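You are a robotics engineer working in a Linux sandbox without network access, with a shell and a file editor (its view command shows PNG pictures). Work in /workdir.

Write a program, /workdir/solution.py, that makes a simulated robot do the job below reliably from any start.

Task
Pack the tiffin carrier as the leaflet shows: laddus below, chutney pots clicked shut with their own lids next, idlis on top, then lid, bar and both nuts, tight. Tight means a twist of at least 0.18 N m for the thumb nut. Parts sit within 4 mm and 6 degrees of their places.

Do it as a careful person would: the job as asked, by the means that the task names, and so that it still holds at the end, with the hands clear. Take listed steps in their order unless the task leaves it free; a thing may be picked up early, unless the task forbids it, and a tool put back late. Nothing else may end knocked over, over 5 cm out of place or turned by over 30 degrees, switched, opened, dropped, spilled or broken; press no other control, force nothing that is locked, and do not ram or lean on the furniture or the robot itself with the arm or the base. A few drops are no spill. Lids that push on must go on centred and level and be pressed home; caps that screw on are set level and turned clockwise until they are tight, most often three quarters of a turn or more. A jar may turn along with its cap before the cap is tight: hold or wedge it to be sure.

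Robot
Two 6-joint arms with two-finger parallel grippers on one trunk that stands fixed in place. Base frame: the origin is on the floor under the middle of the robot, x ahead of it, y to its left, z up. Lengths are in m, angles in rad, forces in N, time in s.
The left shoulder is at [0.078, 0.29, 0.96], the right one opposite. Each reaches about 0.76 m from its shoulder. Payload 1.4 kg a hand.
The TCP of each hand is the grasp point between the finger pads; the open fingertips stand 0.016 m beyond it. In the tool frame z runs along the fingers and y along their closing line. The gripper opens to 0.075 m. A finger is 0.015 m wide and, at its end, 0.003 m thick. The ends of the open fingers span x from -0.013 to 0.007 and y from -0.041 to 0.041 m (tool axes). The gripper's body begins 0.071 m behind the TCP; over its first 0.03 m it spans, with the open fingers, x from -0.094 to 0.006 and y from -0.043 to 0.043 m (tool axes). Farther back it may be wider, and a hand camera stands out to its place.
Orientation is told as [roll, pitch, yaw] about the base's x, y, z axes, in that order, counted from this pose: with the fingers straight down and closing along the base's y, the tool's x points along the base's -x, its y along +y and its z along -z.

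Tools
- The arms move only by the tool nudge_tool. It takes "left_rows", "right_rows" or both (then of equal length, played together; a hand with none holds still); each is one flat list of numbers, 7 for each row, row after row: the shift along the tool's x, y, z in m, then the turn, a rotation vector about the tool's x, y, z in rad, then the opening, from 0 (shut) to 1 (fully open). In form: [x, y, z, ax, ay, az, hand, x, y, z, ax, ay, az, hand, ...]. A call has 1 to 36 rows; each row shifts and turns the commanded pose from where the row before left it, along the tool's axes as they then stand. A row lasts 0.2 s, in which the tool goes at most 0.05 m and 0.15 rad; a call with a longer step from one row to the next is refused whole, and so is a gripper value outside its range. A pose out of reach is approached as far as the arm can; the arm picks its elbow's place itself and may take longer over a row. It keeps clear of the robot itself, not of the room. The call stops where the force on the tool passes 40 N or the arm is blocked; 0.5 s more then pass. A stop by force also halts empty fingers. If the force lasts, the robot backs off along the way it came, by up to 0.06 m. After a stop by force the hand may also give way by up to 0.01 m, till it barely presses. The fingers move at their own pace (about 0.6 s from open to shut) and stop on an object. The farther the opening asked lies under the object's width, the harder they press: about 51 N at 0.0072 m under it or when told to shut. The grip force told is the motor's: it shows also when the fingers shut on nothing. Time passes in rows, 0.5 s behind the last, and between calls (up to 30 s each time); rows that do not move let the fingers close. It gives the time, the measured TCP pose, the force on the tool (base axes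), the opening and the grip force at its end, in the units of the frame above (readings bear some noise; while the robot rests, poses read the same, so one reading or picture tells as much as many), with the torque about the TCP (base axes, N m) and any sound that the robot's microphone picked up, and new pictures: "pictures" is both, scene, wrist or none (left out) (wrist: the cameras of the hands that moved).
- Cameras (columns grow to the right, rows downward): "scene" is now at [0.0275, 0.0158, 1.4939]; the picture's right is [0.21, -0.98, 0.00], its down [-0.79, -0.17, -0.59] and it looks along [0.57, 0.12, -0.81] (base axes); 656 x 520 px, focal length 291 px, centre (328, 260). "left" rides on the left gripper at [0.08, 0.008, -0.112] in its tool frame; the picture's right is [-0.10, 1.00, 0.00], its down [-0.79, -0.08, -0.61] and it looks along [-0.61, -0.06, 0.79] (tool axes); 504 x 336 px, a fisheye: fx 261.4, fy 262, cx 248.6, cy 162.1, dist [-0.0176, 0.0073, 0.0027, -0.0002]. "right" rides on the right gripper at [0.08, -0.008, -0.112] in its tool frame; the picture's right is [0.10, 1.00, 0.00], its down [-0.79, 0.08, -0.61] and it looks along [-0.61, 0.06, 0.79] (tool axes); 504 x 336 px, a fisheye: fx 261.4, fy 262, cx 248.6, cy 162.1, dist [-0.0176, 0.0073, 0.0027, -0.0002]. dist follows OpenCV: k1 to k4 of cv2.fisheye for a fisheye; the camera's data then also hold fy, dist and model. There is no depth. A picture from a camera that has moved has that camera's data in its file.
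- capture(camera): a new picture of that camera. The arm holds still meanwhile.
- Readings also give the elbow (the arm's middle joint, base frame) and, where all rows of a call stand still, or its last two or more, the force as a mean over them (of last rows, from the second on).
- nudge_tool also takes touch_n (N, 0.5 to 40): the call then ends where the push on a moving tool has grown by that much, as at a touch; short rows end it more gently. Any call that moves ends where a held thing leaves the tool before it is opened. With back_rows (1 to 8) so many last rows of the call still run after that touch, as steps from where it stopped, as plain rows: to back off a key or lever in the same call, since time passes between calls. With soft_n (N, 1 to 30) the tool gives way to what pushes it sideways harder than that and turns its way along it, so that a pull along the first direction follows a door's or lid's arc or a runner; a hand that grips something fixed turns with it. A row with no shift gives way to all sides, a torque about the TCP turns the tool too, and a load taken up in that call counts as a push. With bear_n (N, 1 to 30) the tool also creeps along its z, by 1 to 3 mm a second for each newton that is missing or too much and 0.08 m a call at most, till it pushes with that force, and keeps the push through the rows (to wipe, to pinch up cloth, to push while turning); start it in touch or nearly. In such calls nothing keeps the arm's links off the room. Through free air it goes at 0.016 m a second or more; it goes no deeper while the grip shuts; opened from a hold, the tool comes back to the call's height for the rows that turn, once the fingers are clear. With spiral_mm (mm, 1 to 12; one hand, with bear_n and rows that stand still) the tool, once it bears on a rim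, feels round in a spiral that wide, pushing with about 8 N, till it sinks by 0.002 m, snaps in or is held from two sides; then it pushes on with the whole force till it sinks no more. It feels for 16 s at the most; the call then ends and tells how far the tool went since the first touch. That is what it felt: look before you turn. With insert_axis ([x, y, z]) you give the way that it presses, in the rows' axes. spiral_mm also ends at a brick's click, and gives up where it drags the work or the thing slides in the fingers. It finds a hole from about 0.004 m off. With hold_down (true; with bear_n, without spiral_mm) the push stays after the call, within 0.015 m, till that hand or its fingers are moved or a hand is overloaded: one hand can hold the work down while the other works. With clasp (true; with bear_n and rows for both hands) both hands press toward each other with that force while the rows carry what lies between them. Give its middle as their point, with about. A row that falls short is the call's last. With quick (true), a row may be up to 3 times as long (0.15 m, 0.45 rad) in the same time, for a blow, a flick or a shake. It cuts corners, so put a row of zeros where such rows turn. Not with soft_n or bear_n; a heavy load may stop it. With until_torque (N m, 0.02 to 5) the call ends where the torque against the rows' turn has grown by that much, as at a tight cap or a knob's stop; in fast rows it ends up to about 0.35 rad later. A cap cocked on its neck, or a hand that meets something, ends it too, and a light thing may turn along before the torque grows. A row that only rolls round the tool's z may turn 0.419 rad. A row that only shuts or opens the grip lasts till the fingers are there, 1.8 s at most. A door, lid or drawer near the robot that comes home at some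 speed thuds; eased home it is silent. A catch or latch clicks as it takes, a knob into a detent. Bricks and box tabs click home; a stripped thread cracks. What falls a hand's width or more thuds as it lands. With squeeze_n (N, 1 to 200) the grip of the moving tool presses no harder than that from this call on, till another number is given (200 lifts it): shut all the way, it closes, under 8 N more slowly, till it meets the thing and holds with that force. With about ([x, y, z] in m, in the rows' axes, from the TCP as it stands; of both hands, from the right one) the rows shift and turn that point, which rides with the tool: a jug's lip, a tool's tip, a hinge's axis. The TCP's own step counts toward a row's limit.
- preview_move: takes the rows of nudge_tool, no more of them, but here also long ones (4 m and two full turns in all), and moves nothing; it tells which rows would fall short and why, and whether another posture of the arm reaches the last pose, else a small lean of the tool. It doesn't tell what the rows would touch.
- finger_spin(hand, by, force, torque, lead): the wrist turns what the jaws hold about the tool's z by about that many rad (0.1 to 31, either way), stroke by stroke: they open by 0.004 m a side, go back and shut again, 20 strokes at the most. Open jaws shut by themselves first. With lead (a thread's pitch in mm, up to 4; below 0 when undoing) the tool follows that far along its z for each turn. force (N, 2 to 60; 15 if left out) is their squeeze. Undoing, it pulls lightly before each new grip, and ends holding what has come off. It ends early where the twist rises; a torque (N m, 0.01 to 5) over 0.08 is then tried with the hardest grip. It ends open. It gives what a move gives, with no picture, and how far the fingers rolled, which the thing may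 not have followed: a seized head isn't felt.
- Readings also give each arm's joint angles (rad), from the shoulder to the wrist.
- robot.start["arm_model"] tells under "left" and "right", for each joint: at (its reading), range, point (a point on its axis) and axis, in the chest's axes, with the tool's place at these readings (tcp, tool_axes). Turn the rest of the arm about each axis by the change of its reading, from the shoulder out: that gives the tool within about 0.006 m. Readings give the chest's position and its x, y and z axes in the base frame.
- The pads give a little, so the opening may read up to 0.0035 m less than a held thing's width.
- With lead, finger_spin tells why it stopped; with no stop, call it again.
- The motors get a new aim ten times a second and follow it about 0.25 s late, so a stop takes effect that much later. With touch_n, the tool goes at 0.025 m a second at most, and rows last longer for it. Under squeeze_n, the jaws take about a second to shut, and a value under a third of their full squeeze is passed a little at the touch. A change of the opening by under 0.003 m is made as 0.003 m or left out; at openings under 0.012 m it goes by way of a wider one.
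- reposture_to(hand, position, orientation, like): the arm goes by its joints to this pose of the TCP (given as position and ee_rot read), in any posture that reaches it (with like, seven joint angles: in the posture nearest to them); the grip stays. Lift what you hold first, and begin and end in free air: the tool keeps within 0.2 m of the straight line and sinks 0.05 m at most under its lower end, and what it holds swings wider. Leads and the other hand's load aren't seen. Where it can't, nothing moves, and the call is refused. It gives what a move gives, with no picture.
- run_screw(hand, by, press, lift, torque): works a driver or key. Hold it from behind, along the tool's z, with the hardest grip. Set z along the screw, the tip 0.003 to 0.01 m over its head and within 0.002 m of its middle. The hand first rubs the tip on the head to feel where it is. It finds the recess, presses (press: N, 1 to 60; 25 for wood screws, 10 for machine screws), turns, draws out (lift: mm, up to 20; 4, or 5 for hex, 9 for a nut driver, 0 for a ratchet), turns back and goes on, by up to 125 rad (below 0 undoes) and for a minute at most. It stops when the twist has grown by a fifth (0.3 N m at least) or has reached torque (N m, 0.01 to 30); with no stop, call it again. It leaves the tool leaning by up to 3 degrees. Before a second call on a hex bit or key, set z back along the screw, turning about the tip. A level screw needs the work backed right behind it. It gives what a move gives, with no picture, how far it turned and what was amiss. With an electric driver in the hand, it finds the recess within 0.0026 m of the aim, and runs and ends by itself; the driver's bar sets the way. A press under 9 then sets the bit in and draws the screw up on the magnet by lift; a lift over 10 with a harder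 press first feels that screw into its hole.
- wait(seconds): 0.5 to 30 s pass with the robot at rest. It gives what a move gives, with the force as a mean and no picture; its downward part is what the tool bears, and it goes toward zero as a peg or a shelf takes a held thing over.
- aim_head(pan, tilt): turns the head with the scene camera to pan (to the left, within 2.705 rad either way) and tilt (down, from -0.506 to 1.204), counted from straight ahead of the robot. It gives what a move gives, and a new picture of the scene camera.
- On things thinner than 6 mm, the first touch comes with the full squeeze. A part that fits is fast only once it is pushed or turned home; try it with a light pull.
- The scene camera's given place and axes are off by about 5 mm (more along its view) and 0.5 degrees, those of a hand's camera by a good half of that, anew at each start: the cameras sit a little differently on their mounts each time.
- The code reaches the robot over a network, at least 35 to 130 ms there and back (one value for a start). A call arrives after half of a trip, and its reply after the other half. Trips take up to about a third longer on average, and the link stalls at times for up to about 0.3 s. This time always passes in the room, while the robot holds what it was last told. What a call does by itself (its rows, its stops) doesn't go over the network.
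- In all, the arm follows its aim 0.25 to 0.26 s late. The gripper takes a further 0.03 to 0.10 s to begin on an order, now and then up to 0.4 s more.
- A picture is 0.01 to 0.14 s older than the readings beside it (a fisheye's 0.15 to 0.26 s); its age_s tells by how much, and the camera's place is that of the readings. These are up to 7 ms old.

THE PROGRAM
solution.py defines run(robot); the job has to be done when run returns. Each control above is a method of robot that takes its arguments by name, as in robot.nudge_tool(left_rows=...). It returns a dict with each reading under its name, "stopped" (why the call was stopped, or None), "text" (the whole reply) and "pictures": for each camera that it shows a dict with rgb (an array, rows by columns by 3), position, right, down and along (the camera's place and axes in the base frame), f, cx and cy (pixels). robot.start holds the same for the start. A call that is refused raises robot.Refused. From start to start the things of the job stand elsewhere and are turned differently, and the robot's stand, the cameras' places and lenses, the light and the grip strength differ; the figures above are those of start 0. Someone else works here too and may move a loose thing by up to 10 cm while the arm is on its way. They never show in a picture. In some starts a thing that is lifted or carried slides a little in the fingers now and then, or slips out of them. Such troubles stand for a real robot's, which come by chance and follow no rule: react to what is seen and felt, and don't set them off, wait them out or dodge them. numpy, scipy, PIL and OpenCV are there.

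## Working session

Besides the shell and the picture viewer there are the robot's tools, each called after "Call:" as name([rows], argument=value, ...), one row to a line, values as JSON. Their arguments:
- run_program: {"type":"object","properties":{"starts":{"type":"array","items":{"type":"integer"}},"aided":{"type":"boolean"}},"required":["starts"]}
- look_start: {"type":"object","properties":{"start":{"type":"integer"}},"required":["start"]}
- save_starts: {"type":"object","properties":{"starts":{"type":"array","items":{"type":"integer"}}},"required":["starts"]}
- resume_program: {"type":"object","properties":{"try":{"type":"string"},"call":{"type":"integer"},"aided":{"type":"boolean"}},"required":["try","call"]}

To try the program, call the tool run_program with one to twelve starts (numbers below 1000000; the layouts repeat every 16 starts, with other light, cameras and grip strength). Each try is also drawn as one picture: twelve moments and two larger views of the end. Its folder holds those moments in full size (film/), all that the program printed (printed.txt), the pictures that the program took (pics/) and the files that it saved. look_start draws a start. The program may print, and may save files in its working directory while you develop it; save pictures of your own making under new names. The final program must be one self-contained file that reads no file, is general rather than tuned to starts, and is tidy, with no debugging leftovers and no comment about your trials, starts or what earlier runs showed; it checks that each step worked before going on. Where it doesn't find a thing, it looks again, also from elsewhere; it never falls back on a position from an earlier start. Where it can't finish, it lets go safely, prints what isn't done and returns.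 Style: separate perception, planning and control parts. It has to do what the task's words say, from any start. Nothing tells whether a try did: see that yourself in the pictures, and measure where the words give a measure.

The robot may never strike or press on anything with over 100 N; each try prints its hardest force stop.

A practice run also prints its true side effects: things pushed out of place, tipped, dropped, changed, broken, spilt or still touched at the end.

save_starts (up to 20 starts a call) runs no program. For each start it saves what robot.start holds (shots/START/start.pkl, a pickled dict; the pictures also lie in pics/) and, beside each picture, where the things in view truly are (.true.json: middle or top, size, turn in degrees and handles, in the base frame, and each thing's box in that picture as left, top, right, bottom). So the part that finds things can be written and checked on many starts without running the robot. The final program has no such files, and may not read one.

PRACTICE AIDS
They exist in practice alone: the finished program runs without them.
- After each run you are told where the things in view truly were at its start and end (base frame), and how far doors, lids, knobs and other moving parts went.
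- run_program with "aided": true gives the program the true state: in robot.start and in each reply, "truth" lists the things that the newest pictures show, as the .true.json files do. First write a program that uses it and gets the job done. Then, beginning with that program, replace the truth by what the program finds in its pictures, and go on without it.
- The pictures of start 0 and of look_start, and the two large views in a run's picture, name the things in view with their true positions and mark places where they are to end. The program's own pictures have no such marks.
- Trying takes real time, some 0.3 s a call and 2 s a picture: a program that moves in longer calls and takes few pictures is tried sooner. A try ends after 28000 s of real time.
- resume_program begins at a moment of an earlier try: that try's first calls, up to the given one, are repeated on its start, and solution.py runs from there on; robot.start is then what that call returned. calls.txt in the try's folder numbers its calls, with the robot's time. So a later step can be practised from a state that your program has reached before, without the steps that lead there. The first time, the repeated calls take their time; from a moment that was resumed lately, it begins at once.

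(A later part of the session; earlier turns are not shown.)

View /workdir/dev/v.png

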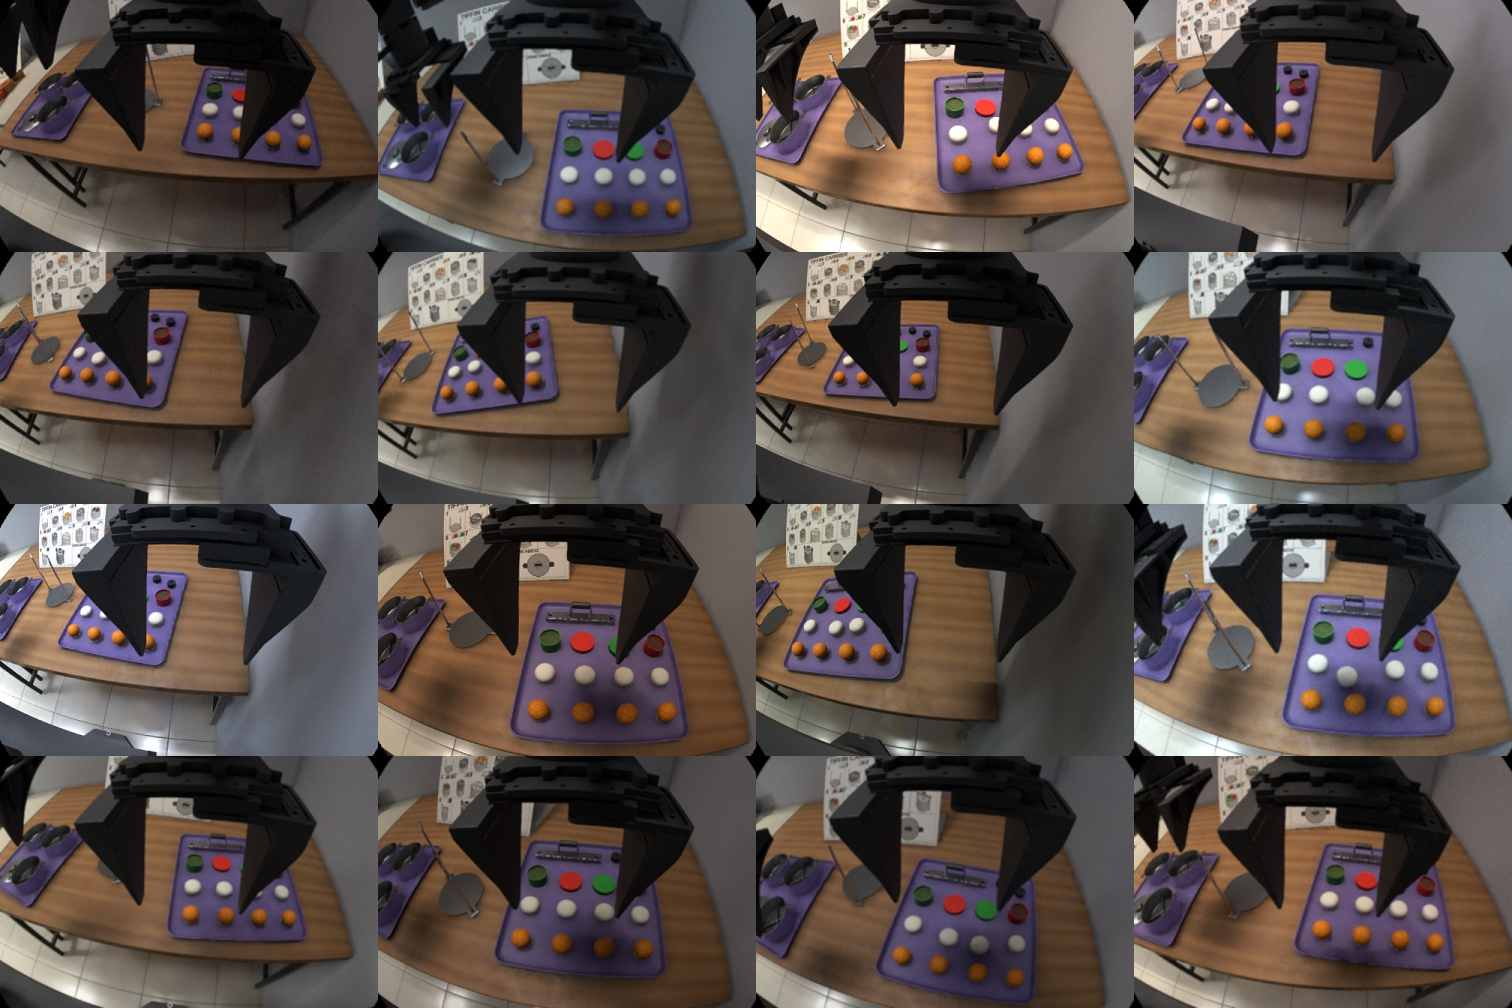

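```bash
cd /workdir && cat > dev/col.py <<'EOF'
import cv2,numpy as np,glob,json
np.set_printoptions(precision=2,suppress=True,linewidth=220)
def purple(im):
    r,g,b=np.moveaxis(im,2,0); return (b-g>0.16*(g+20))&(r>0.97*g)&(b>r)&(g>25)
for f in sorted(glob.glob('runs/005*/pics/*right.png'))[:28:3]:
    im=cv2.GaussianBlur(cv2.imread(f)[...,::-1].astype(np.float32),(0,0),1); print(f[-14:],np.median(im[purple(im)],0),im.mean((0,1)))
S={}
for s in range(16):
    o=[]
    for c in ('scene','left','right'):
        im=cv2.GaussianBlur(cv2.imread(f'shots/{s}/pics/000_{c}.png')[...,::-1].astype(np.float32),(0,0),1); m=purple(im)
        ref=np.median(im[m],0); o.append((int(m.sum()),ref.round().tolist()))
        if c=='right':
            im=im*np.array([105,88,145])/ref; r,g,b=np.moveaxis(im,2,0)
            w=(im.min(2)>150); ora=(r>2.8*b)&(r>150)&(g>.4*r); red=(r>2.5*g)&(r>110); gr=(g>1.5*r)&(g>50); wood=(r>1.4*b)&(r<2.4*b)&(g>b)&(g>60)
            o+=[np.median(im[k],0).round().tolist() if k.any() else None for k in (w,ora,red,gr,wood)]
    print(s,*o)
EOF
python3 dev/col.py
```

```text
/000_right.png [ 71.06  66.36 101.38] [73.61 68.5  69.01]
/029_right.png [ 82.26  79.66 115.42] [76.75 72.47 75.14]
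/049_right.png [ 72.01  70.38 100.49] [75.47 71.41 74.69]
/056_right.png [ 92.06  88.96 126.7 ] [83.08 77.92 79.26]
/064_right.png [ 78.85  74.51 110.89] [82.01 76.59 77.98]
/072_right.png [ 72.42  67.19 106.74] [84.25 78.52 81.71]
/079_right.png [ 84.32  79.28 119.29] [88.27 83.09 85.38]
/087_right.png [ 95.44  91.01 134.72] [94.26 88.41 90.15]
/094_right.png [ 82.28  77.45 116.09] [88.17 81.63 82.94]
/103_right.png [ 78.81  75.4  111.11] [90.53 82.99 83.88]
0 (4729, [80.0, 67.0, 98.0]) (14132, [84.0, 71.0, 108.0]) (13151, [67.0, 56.0, 86.0]) [225.0, 215.0, 213.0] [222.0, 125.0, 45.0] [236.0, 57.0, 51.0] [32.0, 60.0, 39.0] [159.0, 116.0, 88.0]
1 (11688, [77.0, 67.0, 98.0]) (26298, [68.0, 63.0, 98.0]) (25013, [71.0, 66.0, 101.0]) [227.0, 212.0, 225.0] [190.0, 103.0, 39.0] [253.0, 65.0, 65.0] [65.0, 149.0, 76.0] [156.0, 113.0, 92.0]
2 (6172, [100.0, 87.0, 127.0]) (18086, [111.0, 94.0, 137.0]) (19002, [119.0, 96.0, 136.0]) [214.0, 211.0, 220.0] [193.0, 111.0, 40.0] [224.0, 63.0, 57.0] [34.0, 58.0, 45.0] [147.0, 107.0, 84.0]
3 (7749, [108.0, 92.0, 138.0]) (15025, [104.0, 87.0, 139.0]) (9694, [100.0, 82.0, 124.0]) [199.0, 190.0, 194.0] [202.0, 116.0, 45.0] [118.0, 41.0, 53.0] [65.0, 118.0, 72.0] [141.0, 102.0, 78.0]
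4 (12966, [78.0, 67.0, 105.0]) (15580, [87.0, 78.0, 124.0]) (9514, [88.0, 74.0, 111.0]) [206.0, 195.0, 201.0] [214.0, 121.0, 47.0] [112.0, 41.0, 46.0] [35.0, 57.0, 45.0] [142.0, 103.0, 79.0]
5 (13551, [88.0, 75.0, 112.0]) (18471, [72.0, 62.0, 96.0]) (8669, [87.0, 76.0, 113.0]) [210.0, 198.0, 205.0] [211.0, 119.0, 48.0] [112.0, 42.0, 44.0] [37.0, 60.0, 40.0] [143.0, 103.0, 79.0]
6 (7767, [95.0, 77.0, 111.0]) (10377, [75.0, 61.0, 91.0]) (7050, [91.0, 75.0, 107.0]) [203.0, 193.0, 201.0] [213.0, 121.0, 47.0] [112.0, 43.0, 49.0] [69.0, 153.0, 76.0] [145.0, 105.0, 79.0]
7 (7409, [89.0, 81.0, 122.0]) (17177, [94.0, 78.0, 118.0]) (26290, [90.0, 84.0, 125.0]) [222.0, 209.0, 225.0] [209.0, 116.0, 42.0] [261.0, 67.0, 67.0] [72.0, 174.0, 84.0] [154.0, 110.0, 90.0]
8 (9695, [110.0, 92.0, 142.0]) (17789, [96.0, 83.0, 136.0]) (10090, [107.0, 96.0, 155.0]) [206.0, 194.0, 201.0] [206.0, 117.0, 49.0] [113.0, 43.0, 53.0] [46.0, 70.0, 52.0] [143.0, 103.0, 82.0]
9 (11386, [78.0, 68.0, 98.0]) (20035, [76.0, 65.0, 95.0]) (27406, [75.0, 60.0, 82.0]) [233.0, 220.0, 231.0] [183.0, 99.0, 31.0] [271.0, 67.0, 63.0] [66.0, 124.0, 71.0] [156.0, 111.0, 87.0]
10 (8775, [109.0, 91.0, 127.0]) (21980, [89.0, 78.0, 115.0]) (10393, [95.0, 83.0, 117.0]) [205.0, 192.0, 205.0] [201.0, 114.0, 42.0] [225.0, 58.0, 54.0] [44.0, 82.0, 49.0] [130.0, 93.0, 73.0]
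11 (13440, [70.0, 65.0, 100.0]) (21597, [94.0, 77.0, 113.0]) (30040, [89.0, 83.0, 128.0]) [250.0, 234.0, 247.0] [193.0, 107.0, 39.0] [258.0, 68.0, 66.0] [52.0, 96.0, 63.0] [160.0, 115.0, 93.0]
12 (5548, [72.0, 63.0, 90.0]) (16432, [79.0, 70.0, 109.0]) (17616, [74.0, 63.0, 94.0]) [219.0, 206.0, 211.0] [213.0, 118.0, 42.0] [248.0, 59.0, 55.0] [38.0, 72.0, 47.0] [165.0, 119.0, 93.0]
13 (9289, [90.0, 80.0, 117.0]) (22799, [76.0, 68.0, 104.0]) (25260, [62.0, 52.0, 75.0]) [246.0, 231.0, 241.0] [200.0, 108.0, 34.0] [269.0, 64.0, 61.0] [66.0, 169.0, 74.0] [148.0, 104.0, 82.0]
14 (9556, [62.0, 53.0, 80.0]) (21464, [65.0, 57.0, 90.0]) (27949, [59.0, 51.0, 77.0]) [241.0, 225.0, 237.0] [190.0, 102.0, 31.0] [276.0, 69.0, 68.0] [68.0, 165.0, 77.0] [161.0, 115.0, 90.0]
15 (6233, [93.0, 79.0, 110.0]) (21902, [72.0, 60.0, 90.0]) (21977, [83.0, 67.0, 95.0]) [226.0, 217.0, 227.0] [215.0, 121.0, 41.0] [240.0, 58.0, 53.0] [37.0, 67.0, 46.0] [148.0, 107.0, 84.0]
```

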